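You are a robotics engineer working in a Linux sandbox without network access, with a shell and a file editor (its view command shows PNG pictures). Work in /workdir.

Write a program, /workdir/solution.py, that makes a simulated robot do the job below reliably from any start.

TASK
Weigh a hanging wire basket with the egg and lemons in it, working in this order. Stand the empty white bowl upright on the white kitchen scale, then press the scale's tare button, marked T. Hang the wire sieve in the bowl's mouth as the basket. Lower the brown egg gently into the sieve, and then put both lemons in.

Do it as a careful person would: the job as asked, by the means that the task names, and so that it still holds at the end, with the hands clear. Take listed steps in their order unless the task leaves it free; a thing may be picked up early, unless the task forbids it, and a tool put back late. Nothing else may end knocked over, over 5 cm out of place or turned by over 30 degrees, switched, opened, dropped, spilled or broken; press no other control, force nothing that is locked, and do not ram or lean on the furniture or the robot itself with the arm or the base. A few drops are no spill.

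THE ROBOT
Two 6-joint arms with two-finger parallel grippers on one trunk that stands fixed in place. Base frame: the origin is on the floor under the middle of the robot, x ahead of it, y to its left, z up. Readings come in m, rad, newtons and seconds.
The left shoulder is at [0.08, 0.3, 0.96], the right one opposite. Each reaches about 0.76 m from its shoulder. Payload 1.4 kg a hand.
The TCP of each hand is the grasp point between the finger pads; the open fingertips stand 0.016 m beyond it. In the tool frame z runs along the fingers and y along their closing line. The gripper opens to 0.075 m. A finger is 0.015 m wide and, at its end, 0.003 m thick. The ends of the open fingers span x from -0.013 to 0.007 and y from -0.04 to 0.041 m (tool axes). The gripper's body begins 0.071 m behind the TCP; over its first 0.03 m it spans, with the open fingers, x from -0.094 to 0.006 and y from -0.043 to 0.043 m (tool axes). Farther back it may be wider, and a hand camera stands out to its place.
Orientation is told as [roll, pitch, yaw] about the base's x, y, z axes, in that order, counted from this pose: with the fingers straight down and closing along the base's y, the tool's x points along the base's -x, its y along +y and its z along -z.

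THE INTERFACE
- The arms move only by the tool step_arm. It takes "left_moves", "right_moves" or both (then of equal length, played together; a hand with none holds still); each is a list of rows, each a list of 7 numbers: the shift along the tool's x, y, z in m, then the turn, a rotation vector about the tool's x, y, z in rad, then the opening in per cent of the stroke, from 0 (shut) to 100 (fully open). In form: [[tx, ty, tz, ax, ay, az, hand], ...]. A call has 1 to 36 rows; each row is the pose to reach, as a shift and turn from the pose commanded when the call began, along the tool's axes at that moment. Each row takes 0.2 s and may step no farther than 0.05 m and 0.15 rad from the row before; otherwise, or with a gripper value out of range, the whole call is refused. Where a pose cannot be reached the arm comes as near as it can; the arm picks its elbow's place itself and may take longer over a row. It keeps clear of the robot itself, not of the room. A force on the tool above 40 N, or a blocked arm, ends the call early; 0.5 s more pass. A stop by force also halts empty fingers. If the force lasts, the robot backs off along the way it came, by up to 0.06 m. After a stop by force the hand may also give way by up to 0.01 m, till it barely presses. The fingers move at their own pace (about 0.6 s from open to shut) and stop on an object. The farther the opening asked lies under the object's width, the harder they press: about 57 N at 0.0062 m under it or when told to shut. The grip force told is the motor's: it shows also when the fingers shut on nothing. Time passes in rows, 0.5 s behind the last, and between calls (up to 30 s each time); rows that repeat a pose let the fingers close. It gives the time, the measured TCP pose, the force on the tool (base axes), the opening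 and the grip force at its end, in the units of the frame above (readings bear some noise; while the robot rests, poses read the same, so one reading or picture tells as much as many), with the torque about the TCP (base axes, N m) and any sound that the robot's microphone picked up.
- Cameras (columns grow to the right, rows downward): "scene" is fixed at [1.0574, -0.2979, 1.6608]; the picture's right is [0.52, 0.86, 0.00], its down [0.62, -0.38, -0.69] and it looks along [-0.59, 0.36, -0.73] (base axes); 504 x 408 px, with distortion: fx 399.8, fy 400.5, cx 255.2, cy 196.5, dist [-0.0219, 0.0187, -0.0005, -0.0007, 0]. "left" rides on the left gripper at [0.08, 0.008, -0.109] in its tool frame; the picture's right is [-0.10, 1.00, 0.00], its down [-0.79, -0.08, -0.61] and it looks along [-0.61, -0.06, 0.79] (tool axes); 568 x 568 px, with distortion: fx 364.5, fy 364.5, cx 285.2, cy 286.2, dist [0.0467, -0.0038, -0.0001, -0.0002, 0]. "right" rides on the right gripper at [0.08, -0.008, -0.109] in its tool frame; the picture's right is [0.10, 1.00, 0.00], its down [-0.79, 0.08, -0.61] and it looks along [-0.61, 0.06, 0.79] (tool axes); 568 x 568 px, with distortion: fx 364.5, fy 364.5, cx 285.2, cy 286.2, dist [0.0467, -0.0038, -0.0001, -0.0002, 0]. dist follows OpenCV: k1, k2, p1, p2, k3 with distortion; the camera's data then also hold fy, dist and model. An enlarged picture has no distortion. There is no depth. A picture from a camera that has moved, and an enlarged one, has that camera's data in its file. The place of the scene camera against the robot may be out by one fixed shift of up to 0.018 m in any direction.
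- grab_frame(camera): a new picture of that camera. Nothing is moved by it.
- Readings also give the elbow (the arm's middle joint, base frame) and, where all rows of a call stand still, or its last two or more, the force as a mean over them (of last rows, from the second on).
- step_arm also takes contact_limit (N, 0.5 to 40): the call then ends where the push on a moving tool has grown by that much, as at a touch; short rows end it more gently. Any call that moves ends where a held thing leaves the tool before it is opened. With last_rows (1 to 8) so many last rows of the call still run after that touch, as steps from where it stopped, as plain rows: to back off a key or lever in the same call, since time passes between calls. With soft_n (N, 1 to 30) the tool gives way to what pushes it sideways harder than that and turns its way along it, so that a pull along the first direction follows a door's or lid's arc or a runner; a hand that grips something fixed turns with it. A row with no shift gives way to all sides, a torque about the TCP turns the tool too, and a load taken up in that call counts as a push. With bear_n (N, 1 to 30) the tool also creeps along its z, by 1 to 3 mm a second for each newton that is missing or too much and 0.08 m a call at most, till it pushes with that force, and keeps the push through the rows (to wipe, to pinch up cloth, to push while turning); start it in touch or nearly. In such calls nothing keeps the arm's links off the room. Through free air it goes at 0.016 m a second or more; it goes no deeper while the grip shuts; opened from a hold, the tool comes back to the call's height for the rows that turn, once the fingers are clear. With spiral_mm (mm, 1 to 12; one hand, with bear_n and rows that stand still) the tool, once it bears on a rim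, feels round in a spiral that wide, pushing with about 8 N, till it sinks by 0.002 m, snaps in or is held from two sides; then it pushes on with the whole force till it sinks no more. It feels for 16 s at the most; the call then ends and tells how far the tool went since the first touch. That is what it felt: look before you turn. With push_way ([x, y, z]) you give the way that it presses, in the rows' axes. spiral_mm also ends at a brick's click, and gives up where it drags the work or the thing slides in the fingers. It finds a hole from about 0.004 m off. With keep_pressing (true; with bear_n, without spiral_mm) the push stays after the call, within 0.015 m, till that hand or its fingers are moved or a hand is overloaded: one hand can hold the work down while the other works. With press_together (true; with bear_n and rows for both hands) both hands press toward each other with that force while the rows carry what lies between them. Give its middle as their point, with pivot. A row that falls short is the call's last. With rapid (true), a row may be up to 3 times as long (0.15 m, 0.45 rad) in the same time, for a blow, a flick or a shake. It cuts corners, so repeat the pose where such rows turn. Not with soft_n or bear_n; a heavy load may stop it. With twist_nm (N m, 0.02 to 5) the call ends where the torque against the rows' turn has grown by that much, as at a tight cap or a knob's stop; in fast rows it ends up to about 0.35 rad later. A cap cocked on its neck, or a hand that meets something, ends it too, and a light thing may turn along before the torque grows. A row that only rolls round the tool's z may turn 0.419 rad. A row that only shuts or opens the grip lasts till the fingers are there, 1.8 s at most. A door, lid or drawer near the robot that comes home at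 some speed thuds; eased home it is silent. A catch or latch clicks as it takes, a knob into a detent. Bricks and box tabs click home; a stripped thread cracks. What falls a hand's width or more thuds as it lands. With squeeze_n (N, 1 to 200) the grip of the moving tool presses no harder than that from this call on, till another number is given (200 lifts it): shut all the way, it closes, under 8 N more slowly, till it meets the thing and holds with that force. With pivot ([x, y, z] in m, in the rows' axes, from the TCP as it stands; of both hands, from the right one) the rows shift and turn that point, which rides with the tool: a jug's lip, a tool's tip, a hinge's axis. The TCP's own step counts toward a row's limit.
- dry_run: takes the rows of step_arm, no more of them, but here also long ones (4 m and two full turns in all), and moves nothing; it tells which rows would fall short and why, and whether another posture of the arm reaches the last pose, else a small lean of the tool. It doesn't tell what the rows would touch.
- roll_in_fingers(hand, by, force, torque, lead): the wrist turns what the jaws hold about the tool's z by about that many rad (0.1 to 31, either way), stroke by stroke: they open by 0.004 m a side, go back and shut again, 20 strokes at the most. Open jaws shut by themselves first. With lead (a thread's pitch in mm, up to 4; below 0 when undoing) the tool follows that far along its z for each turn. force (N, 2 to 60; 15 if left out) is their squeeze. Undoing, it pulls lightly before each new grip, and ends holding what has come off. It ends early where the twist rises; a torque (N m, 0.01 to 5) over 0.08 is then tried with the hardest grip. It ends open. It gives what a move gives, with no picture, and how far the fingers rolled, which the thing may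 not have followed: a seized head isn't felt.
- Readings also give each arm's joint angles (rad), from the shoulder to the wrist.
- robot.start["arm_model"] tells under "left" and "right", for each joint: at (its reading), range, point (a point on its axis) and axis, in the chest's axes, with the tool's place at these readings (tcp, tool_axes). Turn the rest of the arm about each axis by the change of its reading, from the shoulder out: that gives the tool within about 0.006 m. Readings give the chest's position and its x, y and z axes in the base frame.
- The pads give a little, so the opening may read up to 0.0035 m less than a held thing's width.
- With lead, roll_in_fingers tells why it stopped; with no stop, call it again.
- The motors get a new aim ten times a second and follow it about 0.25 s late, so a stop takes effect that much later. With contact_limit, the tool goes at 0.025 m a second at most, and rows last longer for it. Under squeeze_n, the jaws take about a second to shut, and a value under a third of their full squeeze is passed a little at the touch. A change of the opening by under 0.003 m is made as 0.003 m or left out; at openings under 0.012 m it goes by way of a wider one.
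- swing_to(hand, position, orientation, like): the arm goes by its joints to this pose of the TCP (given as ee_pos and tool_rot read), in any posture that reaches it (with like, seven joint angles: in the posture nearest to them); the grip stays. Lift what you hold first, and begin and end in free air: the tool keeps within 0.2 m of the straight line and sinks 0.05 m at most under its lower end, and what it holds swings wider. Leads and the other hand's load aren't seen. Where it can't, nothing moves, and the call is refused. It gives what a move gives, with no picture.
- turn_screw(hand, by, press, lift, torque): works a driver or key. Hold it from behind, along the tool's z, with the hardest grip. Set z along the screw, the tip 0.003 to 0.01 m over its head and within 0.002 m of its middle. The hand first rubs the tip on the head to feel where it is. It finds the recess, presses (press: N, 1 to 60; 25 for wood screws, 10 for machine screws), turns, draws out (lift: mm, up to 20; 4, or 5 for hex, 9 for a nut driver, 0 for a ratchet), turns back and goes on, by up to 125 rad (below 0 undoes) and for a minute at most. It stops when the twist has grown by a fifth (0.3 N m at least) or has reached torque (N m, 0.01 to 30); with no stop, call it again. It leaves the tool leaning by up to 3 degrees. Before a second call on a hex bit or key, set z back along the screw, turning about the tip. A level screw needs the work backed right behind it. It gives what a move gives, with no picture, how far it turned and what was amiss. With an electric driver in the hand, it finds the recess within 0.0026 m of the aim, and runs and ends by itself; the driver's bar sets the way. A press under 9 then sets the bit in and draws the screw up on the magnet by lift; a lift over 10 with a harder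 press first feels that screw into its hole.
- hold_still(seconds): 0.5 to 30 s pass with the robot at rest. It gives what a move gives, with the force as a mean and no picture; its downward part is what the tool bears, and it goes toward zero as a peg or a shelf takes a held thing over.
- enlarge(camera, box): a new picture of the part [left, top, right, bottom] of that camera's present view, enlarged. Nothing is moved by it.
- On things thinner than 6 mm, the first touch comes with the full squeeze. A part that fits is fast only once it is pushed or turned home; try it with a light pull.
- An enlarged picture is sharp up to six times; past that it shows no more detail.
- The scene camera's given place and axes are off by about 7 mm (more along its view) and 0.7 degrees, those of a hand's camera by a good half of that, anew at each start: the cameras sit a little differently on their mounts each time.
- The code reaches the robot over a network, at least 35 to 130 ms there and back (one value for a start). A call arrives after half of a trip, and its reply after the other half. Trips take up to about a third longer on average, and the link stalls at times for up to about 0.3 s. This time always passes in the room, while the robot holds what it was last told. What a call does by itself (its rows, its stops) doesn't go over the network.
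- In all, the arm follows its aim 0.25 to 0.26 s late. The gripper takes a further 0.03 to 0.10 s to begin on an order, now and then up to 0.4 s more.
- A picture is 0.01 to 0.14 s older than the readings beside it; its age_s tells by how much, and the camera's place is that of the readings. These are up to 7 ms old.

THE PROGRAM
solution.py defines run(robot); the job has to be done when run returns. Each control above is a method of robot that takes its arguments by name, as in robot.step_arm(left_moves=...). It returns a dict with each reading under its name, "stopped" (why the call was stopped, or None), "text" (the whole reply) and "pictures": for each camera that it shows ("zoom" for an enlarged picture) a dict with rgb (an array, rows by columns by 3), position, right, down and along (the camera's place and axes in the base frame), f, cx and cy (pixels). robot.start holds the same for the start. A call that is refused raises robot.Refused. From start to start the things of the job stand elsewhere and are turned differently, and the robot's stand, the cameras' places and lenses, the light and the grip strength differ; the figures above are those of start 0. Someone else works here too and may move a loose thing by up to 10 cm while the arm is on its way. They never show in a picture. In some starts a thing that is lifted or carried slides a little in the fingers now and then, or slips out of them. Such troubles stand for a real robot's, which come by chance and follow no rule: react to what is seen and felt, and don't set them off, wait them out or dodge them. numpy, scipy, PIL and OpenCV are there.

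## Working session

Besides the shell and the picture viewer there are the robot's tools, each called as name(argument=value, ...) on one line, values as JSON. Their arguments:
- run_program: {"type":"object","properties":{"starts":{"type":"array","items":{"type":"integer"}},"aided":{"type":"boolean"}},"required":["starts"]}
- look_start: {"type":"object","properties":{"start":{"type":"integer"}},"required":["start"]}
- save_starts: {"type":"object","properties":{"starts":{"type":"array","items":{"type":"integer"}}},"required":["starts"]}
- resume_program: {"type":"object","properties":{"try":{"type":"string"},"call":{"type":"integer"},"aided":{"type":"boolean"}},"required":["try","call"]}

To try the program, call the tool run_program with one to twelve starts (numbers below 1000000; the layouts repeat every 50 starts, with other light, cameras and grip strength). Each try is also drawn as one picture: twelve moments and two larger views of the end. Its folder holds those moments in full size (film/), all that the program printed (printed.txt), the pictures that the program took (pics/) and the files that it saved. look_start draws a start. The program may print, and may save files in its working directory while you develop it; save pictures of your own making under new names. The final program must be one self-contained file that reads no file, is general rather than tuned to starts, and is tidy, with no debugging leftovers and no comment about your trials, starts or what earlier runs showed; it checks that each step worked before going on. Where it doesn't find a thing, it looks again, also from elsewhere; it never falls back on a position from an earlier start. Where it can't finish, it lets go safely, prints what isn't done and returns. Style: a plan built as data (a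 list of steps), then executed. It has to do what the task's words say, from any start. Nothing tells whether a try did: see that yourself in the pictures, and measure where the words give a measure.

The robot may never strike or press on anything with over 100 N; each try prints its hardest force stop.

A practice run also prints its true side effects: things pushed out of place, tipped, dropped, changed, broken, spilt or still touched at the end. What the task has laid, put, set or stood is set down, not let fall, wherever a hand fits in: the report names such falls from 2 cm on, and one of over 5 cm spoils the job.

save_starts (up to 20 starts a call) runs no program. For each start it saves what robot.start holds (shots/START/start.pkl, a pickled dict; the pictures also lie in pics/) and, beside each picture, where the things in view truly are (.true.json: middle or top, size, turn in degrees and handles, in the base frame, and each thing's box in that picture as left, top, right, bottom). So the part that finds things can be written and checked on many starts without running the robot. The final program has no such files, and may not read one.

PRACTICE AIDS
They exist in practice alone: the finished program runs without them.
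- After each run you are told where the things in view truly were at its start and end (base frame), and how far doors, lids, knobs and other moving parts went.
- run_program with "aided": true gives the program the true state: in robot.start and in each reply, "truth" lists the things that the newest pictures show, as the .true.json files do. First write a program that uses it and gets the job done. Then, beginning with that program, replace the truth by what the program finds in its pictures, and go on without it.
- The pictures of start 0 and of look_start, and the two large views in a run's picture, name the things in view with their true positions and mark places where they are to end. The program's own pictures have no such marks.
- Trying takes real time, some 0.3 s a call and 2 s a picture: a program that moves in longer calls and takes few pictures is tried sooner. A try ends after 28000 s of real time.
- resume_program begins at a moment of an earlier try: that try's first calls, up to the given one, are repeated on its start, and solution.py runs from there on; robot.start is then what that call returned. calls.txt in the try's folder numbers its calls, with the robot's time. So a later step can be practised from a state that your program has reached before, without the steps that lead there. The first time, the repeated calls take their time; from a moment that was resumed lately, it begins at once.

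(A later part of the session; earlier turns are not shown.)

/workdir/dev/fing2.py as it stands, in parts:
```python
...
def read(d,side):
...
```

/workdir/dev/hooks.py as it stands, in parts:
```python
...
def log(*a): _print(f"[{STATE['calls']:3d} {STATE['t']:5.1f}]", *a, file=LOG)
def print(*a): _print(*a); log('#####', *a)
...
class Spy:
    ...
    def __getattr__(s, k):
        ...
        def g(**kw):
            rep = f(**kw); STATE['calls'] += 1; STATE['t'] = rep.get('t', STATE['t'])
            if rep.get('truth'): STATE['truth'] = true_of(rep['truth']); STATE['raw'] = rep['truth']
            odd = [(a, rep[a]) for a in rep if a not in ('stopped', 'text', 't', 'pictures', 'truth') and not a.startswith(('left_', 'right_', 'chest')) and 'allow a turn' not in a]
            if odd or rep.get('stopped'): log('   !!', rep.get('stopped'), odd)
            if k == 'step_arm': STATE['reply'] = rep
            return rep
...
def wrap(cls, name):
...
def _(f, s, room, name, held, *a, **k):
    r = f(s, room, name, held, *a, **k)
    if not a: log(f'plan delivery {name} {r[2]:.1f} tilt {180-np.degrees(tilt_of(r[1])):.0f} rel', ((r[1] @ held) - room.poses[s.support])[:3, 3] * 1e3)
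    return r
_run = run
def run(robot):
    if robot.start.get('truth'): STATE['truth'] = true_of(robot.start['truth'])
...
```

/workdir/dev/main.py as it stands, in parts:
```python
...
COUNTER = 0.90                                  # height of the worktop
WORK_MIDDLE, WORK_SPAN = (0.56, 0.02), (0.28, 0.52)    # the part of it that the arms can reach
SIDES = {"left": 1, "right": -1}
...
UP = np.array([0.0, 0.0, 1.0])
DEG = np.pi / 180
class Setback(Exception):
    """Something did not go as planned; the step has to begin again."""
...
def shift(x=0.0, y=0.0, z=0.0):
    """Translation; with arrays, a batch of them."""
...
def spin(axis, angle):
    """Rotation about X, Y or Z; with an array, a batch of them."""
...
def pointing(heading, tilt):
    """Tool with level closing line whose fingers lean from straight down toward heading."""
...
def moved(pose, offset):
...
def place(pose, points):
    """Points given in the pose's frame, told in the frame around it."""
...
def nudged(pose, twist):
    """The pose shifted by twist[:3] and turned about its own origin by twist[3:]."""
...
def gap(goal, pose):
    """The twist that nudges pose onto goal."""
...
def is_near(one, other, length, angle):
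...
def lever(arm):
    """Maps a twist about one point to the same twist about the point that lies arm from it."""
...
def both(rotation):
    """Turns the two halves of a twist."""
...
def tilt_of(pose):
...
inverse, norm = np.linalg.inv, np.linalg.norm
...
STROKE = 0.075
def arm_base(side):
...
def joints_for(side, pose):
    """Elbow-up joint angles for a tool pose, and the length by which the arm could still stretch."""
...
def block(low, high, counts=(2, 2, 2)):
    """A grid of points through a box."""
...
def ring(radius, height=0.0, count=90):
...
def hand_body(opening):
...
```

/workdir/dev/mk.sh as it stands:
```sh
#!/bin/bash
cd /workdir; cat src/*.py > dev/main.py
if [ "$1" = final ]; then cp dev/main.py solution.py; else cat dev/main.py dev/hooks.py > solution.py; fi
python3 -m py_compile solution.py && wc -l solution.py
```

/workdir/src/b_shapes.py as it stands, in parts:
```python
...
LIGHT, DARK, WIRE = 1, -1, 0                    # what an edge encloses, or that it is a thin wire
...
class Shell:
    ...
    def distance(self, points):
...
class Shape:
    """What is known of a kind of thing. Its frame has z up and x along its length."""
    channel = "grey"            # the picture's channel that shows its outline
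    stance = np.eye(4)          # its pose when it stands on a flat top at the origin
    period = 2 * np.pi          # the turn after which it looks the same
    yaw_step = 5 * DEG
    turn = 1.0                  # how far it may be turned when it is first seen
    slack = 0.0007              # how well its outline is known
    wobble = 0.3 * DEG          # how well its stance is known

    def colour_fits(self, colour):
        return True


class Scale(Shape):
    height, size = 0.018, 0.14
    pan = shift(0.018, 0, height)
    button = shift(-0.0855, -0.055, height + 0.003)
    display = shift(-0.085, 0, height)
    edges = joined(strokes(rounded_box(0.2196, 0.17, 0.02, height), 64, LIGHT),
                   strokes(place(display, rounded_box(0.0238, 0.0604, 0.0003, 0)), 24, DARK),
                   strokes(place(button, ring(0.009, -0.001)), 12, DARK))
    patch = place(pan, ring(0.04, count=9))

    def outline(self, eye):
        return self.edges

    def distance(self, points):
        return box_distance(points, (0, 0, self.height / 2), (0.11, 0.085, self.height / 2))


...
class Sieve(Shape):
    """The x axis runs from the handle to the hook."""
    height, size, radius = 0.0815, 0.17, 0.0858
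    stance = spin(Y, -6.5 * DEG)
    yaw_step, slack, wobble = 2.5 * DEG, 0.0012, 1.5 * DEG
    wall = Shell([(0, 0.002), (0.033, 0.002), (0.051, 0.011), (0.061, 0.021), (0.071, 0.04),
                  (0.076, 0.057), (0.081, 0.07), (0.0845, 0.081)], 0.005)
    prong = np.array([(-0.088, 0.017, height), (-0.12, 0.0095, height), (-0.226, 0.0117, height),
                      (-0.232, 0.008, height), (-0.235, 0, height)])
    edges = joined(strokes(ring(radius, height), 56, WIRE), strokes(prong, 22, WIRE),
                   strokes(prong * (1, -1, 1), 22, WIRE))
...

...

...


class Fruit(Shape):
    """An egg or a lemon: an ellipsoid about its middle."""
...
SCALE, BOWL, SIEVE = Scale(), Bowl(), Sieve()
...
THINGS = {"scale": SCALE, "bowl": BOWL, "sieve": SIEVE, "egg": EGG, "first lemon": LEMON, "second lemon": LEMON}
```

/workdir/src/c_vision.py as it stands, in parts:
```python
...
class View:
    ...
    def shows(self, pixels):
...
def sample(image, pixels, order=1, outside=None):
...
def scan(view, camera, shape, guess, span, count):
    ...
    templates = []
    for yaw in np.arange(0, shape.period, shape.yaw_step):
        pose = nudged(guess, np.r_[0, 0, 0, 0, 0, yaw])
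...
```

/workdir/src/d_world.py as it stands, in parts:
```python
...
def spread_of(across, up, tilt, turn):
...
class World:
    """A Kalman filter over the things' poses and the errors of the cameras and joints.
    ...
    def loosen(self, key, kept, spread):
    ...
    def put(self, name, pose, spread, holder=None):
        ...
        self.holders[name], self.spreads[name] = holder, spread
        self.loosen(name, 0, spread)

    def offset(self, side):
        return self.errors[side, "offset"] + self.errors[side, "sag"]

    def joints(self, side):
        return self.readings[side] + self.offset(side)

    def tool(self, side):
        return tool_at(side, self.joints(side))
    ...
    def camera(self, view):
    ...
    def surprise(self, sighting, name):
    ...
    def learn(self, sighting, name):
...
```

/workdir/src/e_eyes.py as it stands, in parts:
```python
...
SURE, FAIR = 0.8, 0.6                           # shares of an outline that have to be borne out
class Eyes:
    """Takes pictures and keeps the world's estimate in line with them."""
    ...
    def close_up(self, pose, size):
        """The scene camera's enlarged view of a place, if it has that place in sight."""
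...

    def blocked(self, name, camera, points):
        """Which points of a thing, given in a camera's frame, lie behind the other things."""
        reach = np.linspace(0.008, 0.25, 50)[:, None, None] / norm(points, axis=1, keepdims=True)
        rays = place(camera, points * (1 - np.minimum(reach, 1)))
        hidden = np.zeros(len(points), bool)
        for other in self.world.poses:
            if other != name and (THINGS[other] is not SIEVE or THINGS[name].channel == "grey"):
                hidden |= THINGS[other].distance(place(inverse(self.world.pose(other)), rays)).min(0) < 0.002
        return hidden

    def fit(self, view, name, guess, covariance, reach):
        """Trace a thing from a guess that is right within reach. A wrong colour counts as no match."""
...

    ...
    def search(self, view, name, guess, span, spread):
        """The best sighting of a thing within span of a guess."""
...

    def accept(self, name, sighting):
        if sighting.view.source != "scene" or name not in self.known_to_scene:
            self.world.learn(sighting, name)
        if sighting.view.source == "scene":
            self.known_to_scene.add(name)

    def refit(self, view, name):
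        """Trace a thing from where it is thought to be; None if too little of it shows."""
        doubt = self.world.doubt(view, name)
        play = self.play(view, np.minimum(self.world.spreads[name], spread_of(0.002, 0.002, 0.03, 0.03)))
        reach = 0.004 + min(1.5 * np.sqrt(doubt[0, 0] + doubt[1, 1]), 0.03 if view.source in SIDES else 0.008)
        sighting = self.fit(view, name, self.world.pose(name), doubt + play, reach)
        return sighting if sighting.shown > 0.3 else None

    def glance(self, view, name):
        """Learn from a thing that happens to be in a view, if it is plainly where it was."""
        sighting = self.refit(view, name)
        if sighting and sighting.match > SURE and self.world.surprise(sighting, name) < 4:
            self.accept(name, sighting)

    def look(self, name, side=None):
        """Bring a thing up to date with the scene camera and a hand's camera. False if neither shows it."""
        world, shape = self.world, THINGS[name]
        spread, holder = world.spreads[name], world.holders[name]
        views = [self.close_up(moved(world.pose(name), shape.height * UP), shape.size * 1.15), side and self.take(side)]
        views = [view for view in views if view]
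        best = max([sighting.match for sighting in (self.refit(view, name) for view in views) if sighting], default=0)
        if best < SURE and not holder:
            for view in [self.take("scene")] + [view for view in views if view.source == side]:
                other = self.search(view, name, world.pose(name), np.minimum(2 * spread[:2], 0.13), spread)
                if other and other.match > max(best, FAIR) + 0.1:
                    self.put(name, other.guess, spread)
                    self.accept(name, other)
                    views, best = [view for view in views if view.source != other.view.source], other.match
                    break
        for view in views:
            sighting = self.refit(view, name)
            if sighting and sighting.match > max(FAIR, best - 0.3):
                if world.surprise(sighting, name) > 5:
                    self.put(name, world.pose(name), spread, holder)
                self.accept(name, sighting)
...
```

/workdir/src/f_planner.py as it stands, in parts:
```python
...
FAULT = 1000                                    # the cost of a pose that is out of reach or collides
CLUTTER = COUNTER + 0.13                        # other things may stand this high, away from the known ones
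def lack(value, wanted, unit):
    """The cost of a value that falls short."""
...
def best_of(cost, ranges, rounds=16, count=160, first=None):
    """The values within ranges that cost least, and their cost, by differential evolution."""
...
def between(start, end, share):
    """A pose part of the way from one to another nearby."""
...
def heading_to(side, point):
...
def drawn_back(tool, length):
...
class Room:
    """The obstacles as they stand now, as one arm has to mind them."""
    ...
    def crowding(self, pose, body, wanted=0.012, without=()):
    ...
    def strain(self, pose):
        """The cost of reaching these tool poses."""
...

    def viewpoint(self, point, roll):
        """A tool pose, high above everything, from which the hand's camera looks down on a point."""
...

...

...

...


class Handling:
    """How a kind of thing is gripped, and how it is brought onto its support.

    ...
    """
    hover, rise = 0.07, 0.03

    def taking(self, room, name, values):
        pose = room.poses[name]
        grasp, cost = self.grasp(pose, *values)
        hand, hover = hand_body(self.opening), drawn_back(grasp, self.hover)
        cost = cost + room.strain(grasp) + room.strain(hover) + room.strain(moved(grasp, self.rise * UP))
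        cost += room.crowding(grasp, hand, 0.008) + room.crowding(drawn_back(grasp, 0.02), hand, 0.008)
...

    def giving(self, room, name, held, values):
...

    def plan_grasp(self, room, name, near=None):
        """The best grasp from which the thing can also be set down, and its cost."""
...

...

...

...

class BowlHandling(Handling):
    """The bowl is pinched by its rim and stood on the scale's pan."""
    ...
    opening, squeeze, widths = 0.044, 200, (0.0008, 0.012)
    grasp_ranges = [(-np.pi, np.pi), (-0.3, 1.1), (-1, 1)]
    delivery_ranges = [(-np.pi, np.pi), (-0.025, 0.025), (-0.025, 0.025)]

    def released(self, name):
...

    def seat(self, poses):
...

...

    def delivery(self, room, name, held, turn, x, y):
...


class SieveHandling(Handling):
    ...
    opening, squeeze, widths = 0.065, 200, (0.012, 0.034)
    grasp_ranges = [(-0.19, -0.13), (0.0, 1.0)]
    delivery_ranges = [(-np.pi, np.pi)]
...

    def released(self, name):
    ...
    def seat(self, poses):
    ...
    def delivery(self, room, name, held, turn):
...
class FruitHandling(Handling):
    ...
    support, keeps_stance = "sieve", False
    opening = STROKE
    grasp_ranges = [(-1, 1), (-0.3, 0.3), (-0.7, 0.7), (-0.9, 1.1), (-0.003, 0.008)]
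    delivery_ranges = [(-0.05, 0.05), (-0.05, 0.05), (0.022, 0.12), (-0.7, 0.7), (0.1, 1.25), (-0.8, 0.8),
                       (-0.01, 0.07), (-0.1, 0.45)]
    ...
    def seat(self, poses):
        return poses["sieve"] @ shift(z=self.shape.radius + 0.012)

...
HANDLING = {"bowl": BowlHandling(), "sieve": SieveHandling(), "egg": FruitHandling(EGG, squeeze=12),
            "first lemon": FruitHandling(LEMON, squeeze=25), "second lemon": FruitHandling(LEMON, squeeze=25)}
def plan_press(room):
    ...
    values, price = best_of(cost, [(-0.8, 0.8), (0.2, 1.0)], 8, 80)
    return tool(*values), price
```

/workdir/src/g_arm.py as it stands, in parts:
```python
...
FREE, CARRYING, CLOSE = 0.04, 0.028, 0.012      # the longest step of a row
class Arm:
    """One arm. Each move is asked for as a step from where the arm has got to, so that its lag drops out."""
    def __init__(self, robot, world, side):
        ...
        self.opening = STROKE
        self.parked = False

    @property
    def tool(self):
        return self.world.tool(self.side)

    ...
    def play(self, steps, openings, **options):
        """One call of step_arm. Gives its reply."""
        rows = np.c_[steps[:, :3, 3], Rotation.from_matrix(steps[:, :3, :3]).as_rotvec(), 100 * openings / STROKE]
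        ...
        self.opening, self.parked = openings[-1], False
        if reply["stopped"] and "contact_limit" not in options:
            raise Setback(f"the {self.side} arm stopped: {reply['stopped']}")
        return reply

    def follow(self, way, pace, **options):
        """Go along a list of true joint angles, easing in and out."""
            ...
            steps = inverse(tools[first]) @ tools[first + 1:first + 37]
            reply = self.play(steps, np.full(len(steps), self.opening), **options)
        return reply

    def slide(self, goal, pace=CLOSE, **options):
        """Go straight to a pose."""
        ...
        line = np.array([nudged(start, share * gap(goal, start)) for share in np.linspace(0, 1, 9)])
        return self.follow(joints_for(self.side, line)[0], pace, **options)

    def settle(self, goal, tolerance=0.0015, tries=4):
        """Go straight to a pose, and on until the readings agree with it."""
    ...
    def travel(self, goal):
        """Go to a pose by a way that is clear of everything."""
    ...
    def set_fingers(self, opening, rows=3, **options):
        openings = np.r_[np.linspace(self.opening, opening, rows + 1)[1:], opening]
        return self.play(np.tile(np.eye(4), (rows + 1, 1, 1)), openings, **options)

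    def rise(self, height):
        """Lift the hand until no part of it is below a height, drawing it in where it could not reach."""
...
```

View /workdir/view/a.png

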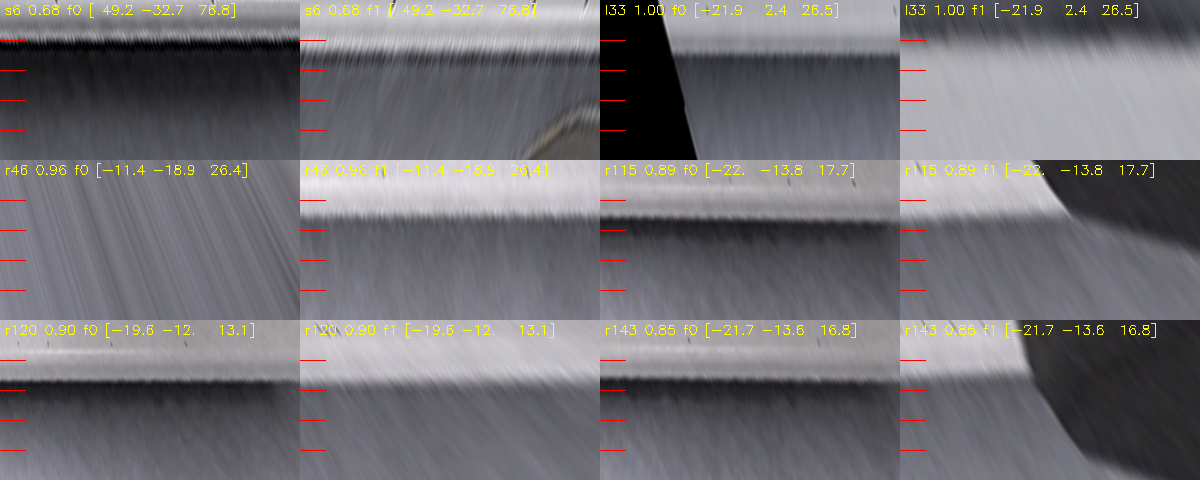

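```bash
cd /workdir; python3 - <<'E'
p='/workdir/src/b_shapes.py';s=open(p).read()
s=s.replace('''    patch = place(pan, ring(0.04, count=9))

    def outline(self, eye):
        return self.edges
''','''    patch = place(pan, ring(0.04, count=9))

    def outline(self, eye):
        points, kinds = self.edges
        facing = (np.cross(points[:, -1] - points[:, 0], UP) * (eye - points[:, 2])).sum(1) > 0
        return points - np.where(facing, 0.0033, 0.0005)[:, None, None] * (kinds == LIGHT)[:, None, None] * UP, kinds
''')
s=s.replace('''    stance = np.eye(4)          # its pose when it stands on a flat top at the origin
''','''    stance = np.eye(4)          # its pose when it stands on a flat top at the origin
    leanings = ()               # other ways in which it can lie there
''')
s=s.replace('''    stance = spin(Y, -6.5 * DEG)
''','''    stance = spin(Y, -6.5 * DEG)
    leanings = (shift(z=0.007) @ spin(Y, -15 * DEG), shift(z=0.012) @ spin(Y, -23 * DEG))
''')
open(p,'w').write(s)

p='/workdir/src/c_vision.py';s=open(p).read()
s=s.replace("for yaw in np.arange(0, shape.period, shape.yaw_step):","for yaw in (np.arange(0, shape.period, shape.yaw_step) + shape.period / 2) % shape.period - shape.period / 2:")
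open(p,'w').write(s)

p='/workdir/src/d_world.py';s=open(p).read()
s=s.replace('''        self.loosen(name, 0, spread)
''','''        self.loosen(name, 0, spread)
        if holder:
            slot, pivot = self.slot[name], lever(self.poses[name][:3, 3])
            self.covariance[slot, slot] = pivot @ self.covariance[slot, slot] @ pivot.T

    def forget(self, name):
        for table in (self.poses, self.holders):
            table.pop(name, None)
''')
open(p,'w').write(s)

p='/workdir/src/e_eyes.py';s=open(p).read()
old=s[s.index("    def blocked(self"):s.index("    def fit(self")]
s=s.replace(old,'''    def blocked(self, name, camera, points):
        """Which points of a thing, given in a camera's frame, lie behind another thing or before its twin."""
        shape, hidden = THINGS[name], np.zeros(len(points), bool)
        for other in self.world.poses:
            if other != name and (THINGS[other] is not SIEVE or shape.channel == "grey"):
                nearer = np.arange(-0.1 if THINGS[other] is shape else 0.008, 0.25, 0.005)[:, None, None]
                rays = points * (1 - np.minimum(nearer / norm(points, axis=1, keepdims=True), 1))
                hidden |= THINGS[other].distance(place(inverse(self.world.pose(other)) @ camera, rays)).min(0) < 0.002
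        return hidden

''')
s=s[:s.index("    def accept(self")]+'''    def accept(self, name, sighting):
        """Learn from a sighting. One that doesn't agree with the estimate means that the thing has moved."""
        world = self.world
        if world.surprise(sighting, name) > 5:
            self.put(name, sighting.guess, world.spreads[name], world.holders[name])
        if sighting.view.source != "scene" or name not in self.known_to_scene:
            world.learn(sighting, name)
        if sighting.view.source == "scene":
            self.known_to_scene.add(name)

    def refit(self, view, name):
        """Trace a thing from where it is thought to be; None if too little of it shows."""
        pose, doubt = self.world.pose(name), self.world.doubt(view, name)
        play = self.play(view, np.minimum(self.world.spreads[name], spread_of(0.002, 0.002, 0.03, 0.03)))
        best = self.fit(view, name, pose, doubt + play, 0.004)
        if best.match < 0.9 and best.shown > 0:
            wide = self.fit(view, name, pose, doubt + play, np.clip(2.5 * np.sqrt(doubt[0, 0] + doubt[1, 1]), 0.009, 0.03))
            best = wide if wide.match > best.match else best
        return best if best.shown > 0.3 else None

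    def glance(self, name, view):
        """Learn from a thing that happens to be in a view, if it is plainly where it was."""
        sighting = self.refit(view, name)
        if sighting and sighting.match > SURE and self.world.surprise(sighting, name) < 4:
            self.accept(name, sighting)

    def look(self, name, hand_view=None):
        """Bring a thing up to date with the scene camera and a hand's picture. False if neither shows it."""
        world, shape = self.world, THINGS[name]
        near = self.close_up(moved(world.pose(name), shape.height * UP), shape.size * 1.15)
        views = [view for view in (near, hand_view) if view]
        best = max([sighting.match for sighting in (self.refit(view, name) for view in views) if sighting], default=0)
        if best < SURE and not world.holders[name]:
            spread = world.spreads[name]
            for view in filter(None, (self.take("scene"), hand_view)):
                other = self.search(view, name, world.pose(name), np.minimum(2 * spread[:2], 0.13), spread)
                if other and other.match > max(best, FAIR) + 0.1:
                    self.accept(name, other)
                    views, best = [view for view in views if view.source != other.view.source], other.match
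                    break
        for view in views:
            sighting = self.refit(view, name)
            if sighting and sighting.match > max(FAIR, best - 0.25):
                self.accept(name, sighting)
        return best > FAIR

    def digits(self, view):
        """How many digits the scale's display shows in a view; None if it can't be made out."""
        sighting = self.refit(view, "scale")
        if not sighting or sighting.match < FAIR:
            return None
        field = block((-0.009, -0.028, 0), (0.009, 0.028, 0), (37, 113, 1))
        points = place(sighting.relative @ SCALE.display, field)
        pixels = view.pixels(points)
        if not view.shows(pixels).all() or self.blocked("scale", self.world.camera(view), points[::20]).any():
            return None
        grey = sample(view.channels["grey"], pixels).reshape(113, 37)
        ink = np.percentile(grey, 85, axis=1) - np.percentile(grey, 5, axis=1)
        inked = np.flatnonzero(ink > max(0.5 * np.percentile(ink, 90), 0.15))
        return round((np.ptp(inked) * 0.0005 - 0.02) / 0.0105) if len(inked) else None
'''
open(p,'w').write(s)

p='/workdir/src/f_planner.py';s=open(p).read()
old=s[s.index("    def viewpoint(self"):s.index("class Handling:")]
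s=s.replace(old,'''    def viewpoint(self, point, rolls):
        """A tool pose, high above everything, from which the hand's camera looks down on a point."""
        hand = hand_body(STROKE)

        def tool(turn, tilt, roll, far):
            aim = pointing(heading_to(self.side, point) + turn, tilt) @ spin(Z, roll)
            return shift(*point) @ aim @ shift(0.3 * far - 0.08, 0, 0.11 - far)

        def cost(turn, tilt, roll, far):
            pose = tool(turn, tilt, roll, far)
            lowest = place(pose, hand[:, :3])[..., 2].min(-1)
            slant = np.pi - tilt_of(pose @ spin(Y, -0.3))
            return (self.strain(pose) + self.crowding(pose, hand, 0.04) + lack(lowest, CLUTTER + 0.02, 0.005)
                    + (far / 0.2) ** 2 + 6 * slant ** 2 + 2 * turn ** 2)

        return tool(*best_of(cost, [(-0.6, 0.6), (0, 1.3), rolls, (0.22, 0.5)], 8, 80)[0])


Grasp = namedtuple("Grasp", "tool price values")
Delivery = namedtuple("Delivery", "over down price values")


''')
old=s[s.index("    def plan_grasp(self"):s.index("class BowlHandling")]
s=s.replace(old,'''    def plan_grasp(self, room, name, earlier=None):
        """The best grasp from which the thing can also be set down; if there is an earlier one, like that."""
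        count = len(self.grasp_ranges)

        def cost(*values):
            grasp, total = self.taking(room, name, values[:count])
            if earlier:
                total += 2 * norm(grasp - earlier.tool, axis=(-1, -2))
            if self.keeps_stance:
                total += self.giving(room, name, inverse(grasp) @ room.poses[name], values[count:])[2]
            return total

        ranges = self.grasp_ranges + self.delivery_ranges * self.keeps_stance
        values, price = best_of(cost, ranges, first=earlier and earlier.values)
        grasp = self.grasp(room.poses[name], *values[:count])[0]
        if not self.keeps_stance and not earlier and price < FAULT:
            price += self.plan_delivery(room, name, inverse(grasp) @ room.poses[name]).price
        return Grasp(grasp, price, values)

    def plan_delivery(self, room, name, held, earlier=None):
        """The tool's best poses over the support and at the set-down; if there are earlier ones, like those."""
        def cost(*values):
            over, _, total = self.giving(room, name, held, values)
            return total + 3 * norm(over - earlier.over, axis=(-1, -2)) if earlier else total

        values = best_of(cost, self.delivery_ranges, 5 * len(self.delivery_ranges) + 3, first=earlier and earlier.values)[0]
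        return Delivery(*self.giving(room, name, held, values), values)

    def is_seated(self, poses, name):
        """Whether the thing rests on its support as it should."""
        offset = (poses[name] - self.seat(poses))[:3, 3]
        across, up, tilt = self.tolerances
        return norm(offset[:2]) < across and abs(offset[2]) < up and tilt_of(poses[name]) <= tilt


''')
s=s.replace('''    grasp_ranges = [(-np.pi, np.pi), (-0.3, 1.1), (-1, 1)]''','''    tolerances, landing = (0.036, 0.007, 6 * DEG), spread_of(0.1, 0.001, 0.5 * DEG, BOWL.turn)
    grasp_ranges = [(-np.pi, np.pi), (-0.3, 1.1), (-1, 1)]''')
s=s.replace('''    grasp_ranges = [(-0.19, -0.13), (0.0, 1.0)]''','''    tolerances, landing = (0.022, 0.015, 18 * DEG), spread_of(0.06, 0.005, 6 * DEG, SIEVE.turn)
    grasp_ranges = [(-0.19, -0.13), (0.0, 1.1)]''')
s=s.replace('''    opening = STROKE
    grasp_ranges = [(-1, 1), (-0.3''','''    opening = STROKE
    tolerances, landing = (0.07, 0.06, np.pi), spread_of(0.03, 0.015, 25 * DEG, Fruit.turn)
    grasp_ranges = [(-1, 1), (-0.3''')
s=s.replace("self.shape.radius + 0.012)","self.shape.radius + 0.02)")
s=s.replace('''    return tool(*values), price
''','''    return Grasp(tool(*values), price, values)
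''')
open(p,'w').write(s)

p='/workdir/src/g_arm.py';s=open(p).read()
s=s.replace('''        if reply["stopped"] and "contact_limit" not in options:''','''        self.heard = str(reply.get("heard", ""))
        if reply["stopped"]:''')
s=s.replace('''        self.parked = False

    @property
    def tool''','''        self.parked = False
        self.heard = ""                         # during the last call

    @property
    def tool''')
s=s.replace('''        """One call of step_arm. Gives its reply."""''','''        """One call of step_arm."""''').replace('''{reply['stopped']}")
        return reply
''','''{reply['stopped']}")
''').replace("            reply = self.play(steps, np.full(len(steps), self.opening), **options)\n        return reply\n","            self.play(steps, np.full(len(steps), self.opening))\n")
s=s.replace("def follow(self, way, pace, **options)","def follow(self, way, pace)").replace("def slide(self, goal, pace=CLOSE, **options)","def slide(self, goal, pace=CLOSE)").replace("        return self.follow(joints_for(self.side, line)[0], pace, **options)","        self.follow(joints_for(self.side, line)[0], pace)").replace("        return self.play(np.tile","        self.play(np.tile")
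open(p,'w').write(s)
E
cat > src/h_job.py <<'E'


# ---------------------------------------------------------------- the job

IN_HAND = np.array([0.005, 0.002, 0.005, 3 * DEG, 7 * DEG, 3 * DEG])    # how a thing may shift in the fingers
ANY_ROLL = (-1.6, 1.6)


class Job:
    """The robot's skills for this job, and the tests of whether each part of it holds."""

    def __init__(self, robot):
        self.world = World(robot.start)
        self.eyes = Eyes(robot, self.world)
        self.arms = {side: Arm(robot, self.world, side) for side in SIDES}
        self.calibrated = self.tared = False
        self.handled = set()
        self.sags = {}                          # how each thing's weight bent the arm, in the thing's frame

    def park(self, but=None):
        for side, arm in self.arms.items():
            if side != but and not arm.load:
                arm.park(self.eyes.overview.told[:3, 3])

    def view_from_above(self, side, point, rolls=ANY_ROLL):
        self.park(but=side)
        self.arms[side].travel(Room(self.world, side).viewpoint(point, rolls))
        return self.eyes.take(side)

    def nearest_side(self, point):
        return min(SIDES, key=lambda side: norm(point - arm_base(side)))

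    def check(self, name, hand_view=None):
        """Look at a thing again. One that is missing has to be searched for."""
        if not self.eyes.look(name, hand_view):
            self.world.forget(name)
            raise Setback(f"the {name} is not where it was")

    def places(self, name):
        """Where a thing may be, each as a guess, a span around it and the spread of such a pose."""
        shape, top = THINGS[name], shift(*WORK_MIDDLE, COUNTER)
        if name not in self.handled:
            return [(top @ shape.stance, WORK_SPAN, spread_of(0.1, shape.slack, shape.wobble, shape.turn))]
        loose = spread_of(0.1, 0.03, 12 * DEG, shape.turn)
        places = [(top @ stance, WORK_SPAN, loose) for stance in (shape.stance, *shape.leanings)]
        if HANDLING[name].support in self.world.poses:
            places.insert(0, (HANDLING[name].seat(self.world.poses), (0.06, 0.06), loose))
        return places

    def lookouts(self):
        """Views of the worktop: the scene camera's, then the hands' from several places."""
        self.park()
        yield self.eyes.take("scene")
        for along, across in ((0, 0), (-0.5, -0.4), (-0.5, 0.4), (0.3, -0.4), (0.3, 0.4), (-0.4, 0), (-0.2, 0.7)):
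            point = np.r_[np.add(WORK_MIDDLE, np.multiply(WORK_SPAN, (along, across))), COUNTER]
            yield self.view_from_above(self.nearest_side(point), point)

    def find(self, name):
        for view in self.lookouts():
            sightings = [(self.eyes.search(view, name, *place), place[2]) for place in self.places(name)]
            sightings = [pair for pair in sightings if pair[0]]
            if sightings:
                sighting, spread = max(sightings, key=lambda pair: pair[0].match)
                self.eyes.put(name, sighting.guess, spread)
                self.eyes.accept(name, sighting)
                return
        raise Setback(f"the {name} is nowhere to be seen")

    def survey(self):
        """Find what is missing. The first time, let each hand look at the scale to calibrate its arm."""
        for name in THINGS:
            if name not in self.world.poses:
                self.find(name)
                if name in self.handled:
                    point = self.world.pose(name)[:3, 3]
                    for rolls in ((-1.6, -0.5), (0.5, 1.6)):
                        self.check(name, self.view_from_above(self.nearest_side(point), point, rolls))
        if not self.calibrated:
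            for side in SIDES:
                for roll in (-1.1, 0, 1.1):
                    view = self.view_from_above(side, self.world.pose("scale")[:3, 3], (roll, roll))
                    self.check("scale", view)
                    for name in list(THINGS)[1:]:
                        self.eyes.glance(name, view)
            self.calibrated = True

    def knows_all(self):
        return self.calibrated and len(self.world.poses) == len(THINGS)

    def cheapest(self, plan):
        """The arm that can do something best, with its plan; the other one is parked."""
        plans = {side: plan(Room(self.world, side)) for side in SIDES}
        side = min(plans, key=lambda side: plans[side].price)
        if plans[side].price > FAULT:
            raise Setback("neither arm can get there")
        self.park(but=side)
        return self.arms[side], plans[side]

    def take(self, name):
        """Pick a thing up, following it if it is moved meanwhile. Gives the arm that holds it."""
        world, eyes, handling = self.world, self.eyes, HANDLING[name]
        arm, grasp = self.cheapest(lambda room: handling.plan_grasp(room, name))
        arm.set_fingers(handling.opening)
        for _ in range(4):
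            arm.travel(drawn_back(grasp.tool, handling.hover))
            self.check(name, eyes.take(arm.side))
            grasp = handling.plan_grasp(Room(world, arm.side), name, grasp)
            if grasp.price > FAULT:
                raise Setback(f"there is no free grip on the {name}")
            if is_near(drawn_back(grasp.tool, handling.hover), arm.tool, 0.02, 20 * DEG):
                break
        hold = inverse(world.pose(name)) @ grasp.tool
        arm.settle(drawn_back(grasp.tool, handling.hover), 0.005, tries=1)
        for short, tries in ((0.035, 1), (0.0, 4)):
            if not short:
                arm.slide(drawn_back(world.pose(name) @ hold, 0.012))
            arm.settle(drawn_back(world.pose(name) @ hold, short), tries=tries)
            self.check(name, eyes.take(arm.side))
            if not is_near(drawn_back(world.pose(name) @ hold, short), arm.tool, 0.012, 20 * DEG):
                raise Setback(f"the {name} has moved")
        self.handled.add(name)
        arm.set_fingers(0, rows=8, squeeze_n=handling.squeeze)
        eyes.put(name, world.pose(name), IN_HAND, arm.side)
        self.check_hold(arm)
        lifted = moved(arm.tool, handling.rise * UP)
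        arm.slide(lifted)
        self.sags[name] = both(world.pose(name)).T @ gap(arm.tool, lifted)
        arm.settle(lifted, 0.004, tries=1)
        self.check_hold(arm, eyes.take(arm.side))
        return arm

    def check_hold(self, arm, hand_view=None):
        """Make sure that a thing is still in the fingers; with a view, measure how it sits there."""
        name = arm.load
        if not HANDLING[name].widths[0] < self.world.openings[arm.side] < HANDLING[name].widths[1]:
            raise Setback(f"the {name} is not in the fingers")
        if hand_view:
            self.eyes.put(name, self.world.pose(name), IN_HAND, arm.side)
            self.eyes.look(name, hand_view)

    def carry(self, arm):
        """Bring a thing over its support, following that if it is moved meanwhile. Gives the delivery."""
        world, name, plan = self.world, arm.load, None
        handling = HANDLING[name]
        for _ in range(4):
            earlier, plan = plan, handling.plan_delivery(Room(world, arm.side), name, world.poses[name], plan)
            if plan.price > FAULT:
                break
            if earlier and is_near(plan.over, arm.tool, 0.02, 15 * DEG):
                return plan
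            arm.travel(plan.over)
            view = self.eyes.take(arm.side)
            self.check_hold(arm, view)
            self.eyes.look(handling.support, view)
        raise Setback(f"there is no free way to the {handling.support}")

    def set_down(self, arm, plan):
        world, name = self.world, arm.load
        handling, goal = HANDLING[name], plan.down @ world.poses[name]
        arm.settle(plan.over, 0.004, tries=2)
        arm.slide(between(plan.over, plan.down, 0.7))
        self.check_hold(arm, self.eyes.take(arm.side))
        down = handling.corrected(plan.down, goal, world.poses[name])
        arm.settle(moved(down, 0.001 * UP), 0.002, tries=2)
        arm.slide(nudged(moved(arm.tool, -0.001 * UP), -handling.unloading * both(goal) @ self.sags[name]))
        arm.opening = world.openings[arm.side]
        self.eyes.put(name, goal, handling.landing)
        arm.set_fingers(handling.released(name), rows=6)
        arm.slide(drawn_back(arm.tool, 0.06) if handling.keeps_stance else plan.over)

    def put(self, name):
        """Move a thing onto its support, and see that it stays there."""
        world, support = self.world, HANDLING[name].support
        if not world.holders[name]:
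            self.check(support)
            self.check(name)
            if self.is_placed(name):
                return
        arm = self.arms[world.holders[name]] if world.holders[name] else self.take(name)
        self.tared &= name != "bowl"
        self.set_down(arm, self.carry(arm))
        arm.rise(CLUTTER + 0.02)
        arm.set_fingers(STROKE)
        view = self.view_from_above(arm.side, world.pose(name)[:3, 3])
        if support == "sieve":
            self.check(support, view)
        for other in [name] + [other for other in HANDLING if other != name and HANDLING[other].support == support]:
            if other == name or self.is_placed(other):
                self.eyes.put(other, world.pose(other), HANDLING[other].landing)
                self.check(other, view)
        self.park()

    def is_placed(self, name):
        return not self.world.holders[name] and HANDLING[name].is_seated(self.world.poses, name)

    def tare(self):
        """Press the tare button until it clicks, and see that the display goes back to zero."""
        world, eyes = self.world, self.eyes
        self.check("scale")
        arm, press = self.cheapest(plan_press)
        hold = inverse(world.pose("scale")) @ press.tool
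        arm.travel(drawn_back(press.tool, 0.07))
        arm.set_fingers(0, squeeze_n=20)
        for height in (0.04, 0.02):
            before = world.pose("scale")
            self.check("scale", eyes.take(arm.side))
            if not is_near(before, world.pose("scale"), 0.02, 10 * DEG):
                raise Setback("the scale has moved")
            arm.settle(moved(drawn_back(world.pose("scale") @ hold, height - 0.02), 0.02 * UP), 0.003, tries=2)
        self.check("scale", eyes.take(arm.side))
        ready = moved(world.pose("scale") @ hold, 0.006 * UP)
        arm.settle(ready)
        arm.slide(moved(arm.tool, -0.01 * UP))
        for _ in range(8):
            if "click" in arm.heard:
                break
            arm.slide(moved(arm.tool, -0.005 * UP))
        arm.settle(moved(ready, 0.02 * UP), 0.005, tries=3)
        arm.slide(drawn_back(arm.tool, 0.05))
        arm.set_fingers(STROKE)
        digits = eyes.digits(eyes.take(arm.side))
        if digits is None:
            digits = eyes.digits(self.view_from_above(arm.side, (world.pose("scale") @ SCALE.display)[:3, 3], (0, 0)))
        if digits != 1:
            raise Setback("the display has not gone back to zero")
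        self.tared = True

    def is_tared(self):
        return self.tared

    def back_off(self):
        """After a setback: draw each hand that holds nothing out from among the things."""
        for arm in self.arms.values():
            name = arm.load
            if name and HANDLING[name].widths[0] < self.world.openings[arm.side] < HANDLING[name].widths[1]:
                continue
            if name:
                self.world.forget(name)
                arm.opening = self.world.openings[arm.side]
                arm.set_fingers(min(arm.opening + 0.02, STROKE))
            if not arm.parked:
                arm.slide(drawn_back(arm.tool, 0.04))
                arm.rise(CLUTTER + 0.02)
                arm.set_fingers(STROKE)


Step = namedtuple("Step", "words do holds things")

PLAN = [
    Step("find the things", Job.survey, Job.knows_all, ()),
    Step("stand the bowl on the scale", Job.put, Job.is_placed, ("bowl",)),
    Step("press the tare button", Job.tare, Job.is_tared, ()),
    Step("hang the sieve in the bowl", Job.put, Job.is_placed, ("sieve",)),
    Step("lower the egg into the sieve", Job.put, Job.is_placed, ("egg",)),
    Step("put the first lemon in", Job.put, Job.is_placed, ("first lemon",)),
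    Step("put the second lemon in", Job.put, Job.is_placed, ("second lemon",)),
]


def run(robot):
    job = Job(robot)
    for arm in job.arms.values():
        arm.rise(COUNTER + 0.1)
    for _ in range(16):
        step = next((step for step in PLAN if not step.holds(job, *step.things)), None)
        if step is None:
            break
        print(step.words)
        try:
            step.do(job, *step.things)
        except Setback as setback:
            print("setback:", setback)
            job.back_off()
    job.park()
E
python3 - <<'E'
p='/workdir/src/f_planner.py';s=open(p).read()
s=s.replace('''    hover, rise = 0.07, 0.03
''','''    hover, rise = 0.07, 0.03
    unloading = 0.6                             # the share of the arm's sag that is taken back before letting go

    def corrected(self, down, goal, held):
        """The set-down pose that brings a thing to its goal as it sits in the fingers now."""
        return goal @ inverse(held) if self.keeps_stance else moved(down, (goal - down @ held)[:3, 3])
''')
s=s.replace('''    opening = STROKE
    tolerances''','''    opening, unloading = STROKE, 0.3
    tolerances''')
open(p,'w').write(s)
p='/workdir/dev/hooks.py';s=open(p).read()
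s=s.replace("and 'allow a turn' not in a]","and 'allow a turn' not in a and 'times; it has' not in a and a != 'taken']")
s=s.replace("{r[2]:.1f} tilt","{r.price:.1f} tilt").replace("    if not a: log(f'plan delivery","    log(f'plan delivery")
s=s.replace("_run = run\n","""@wrap(Eyes, 'digits')
def _(f, s, v):
    r = f(s, v); log('digits', r); return r
_run = run
""")
open(p,'w').write(s)
E
dev/mk.sh
cat > dev/lg.sh <<'E'
#!/bin/bash
# lg.sh start [pattern]  : the newest log of that start, without the motion lines unless a pattern is given
f=$(ls -d /workdir/runs/*_start$1 | tail -1)/log.txt
if [ -z "$2" ]; then grep -v -E '  (slide|travel|fingers) |plan grasp|look scale True|^.{12}find' $f | cut -c1-200; else sed -n "$2" $f | cut -c1-200; fi
E
chmod +x dev/lg.sh
```

```text
1636 solution.py
```

run_program(starts=[1,2], aided=true)

```text
start 1: the program ran to its end; ended at 712 s after 501 calls; force stops 0; side effects: none; picture: runs/010_start1/film.png
truly, at the start (base frame, m): cereal bowl middle [0.53, 0.21, 0.934], turned -180.0 degrees; kitchen scale pan top [0.528, 0.01, 0.918], turned -90.0 degrees; kitchen scale tare button middle [0.424, -0.045, 0.919], slid to -0.0 (shut 0.0, open 0.002); sieve middle [0.55, -0.19, 0.946], turned -180.0 degrees; egg middle [0.37, -0.14, 0.92], turned -22.0 degrees; lemon middle [0.35, 0.176, 0.928]; lemon middle [0.39, 0.258, 0.929]; glass mixing bowl middle [0.45, -0.51, 0.959], turned -90.0 degrees; biscuit dough middle [0.65, 0.35, 0.912]; kitchen scale middle [0.51, 0.01, 0.909], turned -90.0 degrees; whisk middle [0.639, -0.502, 0.922], turned 62.0 degrees; top baking unit drawer middle [0.534, -0.338, 0.771], slid to 0.0 (shut 0.0, open 0.475); pastry brush middle [0.7, 0.21, 0.906], turned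 -2.0 degrees
truly, at the end (base frame, m): cereal bowl middle [0.571, -0.1, 0.945], turned 133.0 degrees; kitchen scale pan top [0.528, 0.01, 0.918], turned -90.0 degrees; kitchen scale tare button middle [0.424, -0.045, 0.919], slid to -0.0 (shut 0.0, open 0.002); sieve middle [0.402, -0.216, 0.938], turned -165.0 degrees; egg middle [0.494, -0.211, 0.941], turned -68.0 degrees; lemon middle [0.444, -0.222, 0.932]; lemon middle [0.567, 0.02, 0.946]; glass mixing bowl middle [0.45, -0.51, 0.959], turned -90.0 degrees; biscuit dough middle [0.65, 0.35, 0.912]
truly, parts that move: kitchen scale tare button slides from 0 (shut) to 2 (open) mm: -0 at the start, -0 to 1.5 on the way, -0 at the end; top baking unit drawer slides from 0 (shut) to 475 (open) mm: 0 at the start, 0 to 0 on the way, 0 at the end; second baking unit drawer slides from 0 (shut) to 475 (open) mm: 0 at the start, 0 to 0 on the way, 0 at the end; right baking cupboard door turns from 0 (shut) to 108 (open) degrees: 0 at the start, 0 to 0 on the way, 0 at the end
find the things
stand the bowl on the scale
setback: the bowl is not where it was
find the things
stand the bowl on the scale
press the tare button
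hang the sieve in the bowl
lower the egg into the sieve
put the first lemon in
setback: the first lemon is not where it was
find the things
put the second lemon in
setback: the sieve is not where it was
find the things
put the second lemon in
setback: the sieve is not where it was
find the things
hang the sieve in the bowl
setback: the bowl is not where it was
find the things
setback: the bowl is not where it was
find the things
setback: the bowl is not where it was

start 2: the program ran to its end; ended at 424 s after 352 calls; force stops 0; side effects: none; picture: runs/010_start2/film.png
truly, at the start (base frame, m): cereal bowl middle [0.58, 0.16, 0.934], turned -180.0 degrees; kitchen scale pan top [0.578, -0.04, 0.918], turned -90.0 degrees; kitchen scale tare button middle [0.474, -0.095, 0.919], slid to -0.0 (shut 0.0, open 0.002); sieve middle [0.6, -0.24, 0.946], turned -180.0 degrees; egg middle [0.42, -0.19, 0.92], turned -22.0 degrees; lemon middle [0.446, 0.118, 0.928]; lemon middle [0.405, 0.223, 0.929]; top baking unit drawer middle [0.584, -0.388, 0.771], slid to 0.0 (shut 0.0, open 0.475); glass mixing bowl middle [0.5, -0.56, 0.959], turned -90.0 degrees; kitchen scale middle [0.56, -0.04, 0.909], turned -90.0 degrees; second baking unit drawer middle [0.584, -0.388, 0.629], slid to 0.0 (shut 0.0, open 0.475); biscuit dough middle [0.7, 0.3, 0.912]; left baking cupboard door middle [0.386, 0.572, 0.506], turned to 0.0 degrees (shut 0.0, open 108.0)
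truly, at the end (base frame, m): cereal bowl middle [0.584, -0.043, 0.952], turned 150.0 degrees; kitchen scale pan top [0.578, -0.04, 0.918], turned -90.0 degrees; kitchen scale tare button middle [0.474, -0.095, 0.919], slid to -0.0 (shut 0.0, open 0.002); sieve middle [0.519, -0.045, 1.006], turned -178.0 degrees; egg middle [0.616, -0.037, 0.985], turned -57.0 degrees; lemon middle [0.575, -0.013, 0.998]; lemon middle [0.569, -0.069, 0.989]; glass mixing bowl middle [0.5, -0.56, 0.959], turned -90.0 degrees; top baking unit drawer middle [0.584, -0.388, 0.771], slid to 0.0 (shut 0.0, open 0.475)
truly, parts that move: kitchen scale tare button slides from 0 (shut) to 2 (open) mm: -0 at the start, -0 to 1.8 on the way, -0 at the end; top baking unit drawer slides from 0 (shut) to 475 (open) mm: 0 at the start, 0 to 0 on the way, 0 at the end; second baking unit drawer slides from 0 (shut) to 475 (open) mm: 0 at the start, 0 to 0 on the way, 0 at the end; left baking cupboard door turns from 0 (shut) to 108 (open) degrees: 0 at the start, 0 to 0 on the way, 0 at the end; right baking cupboard door turns from 0 (shut) to 108 (open) degrees: 0 at the start, 0 to 0 on the way, 0 at the end
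find the things
stand the bowl on the scale
press the tare button
hang the sieve in the bowl
setback: the sieve has moved
hang the sieve in the bowl
lower the egg into the sieve
put the first lemon in
put the second lemon in
setback: the egg is not where it was
find the things
```

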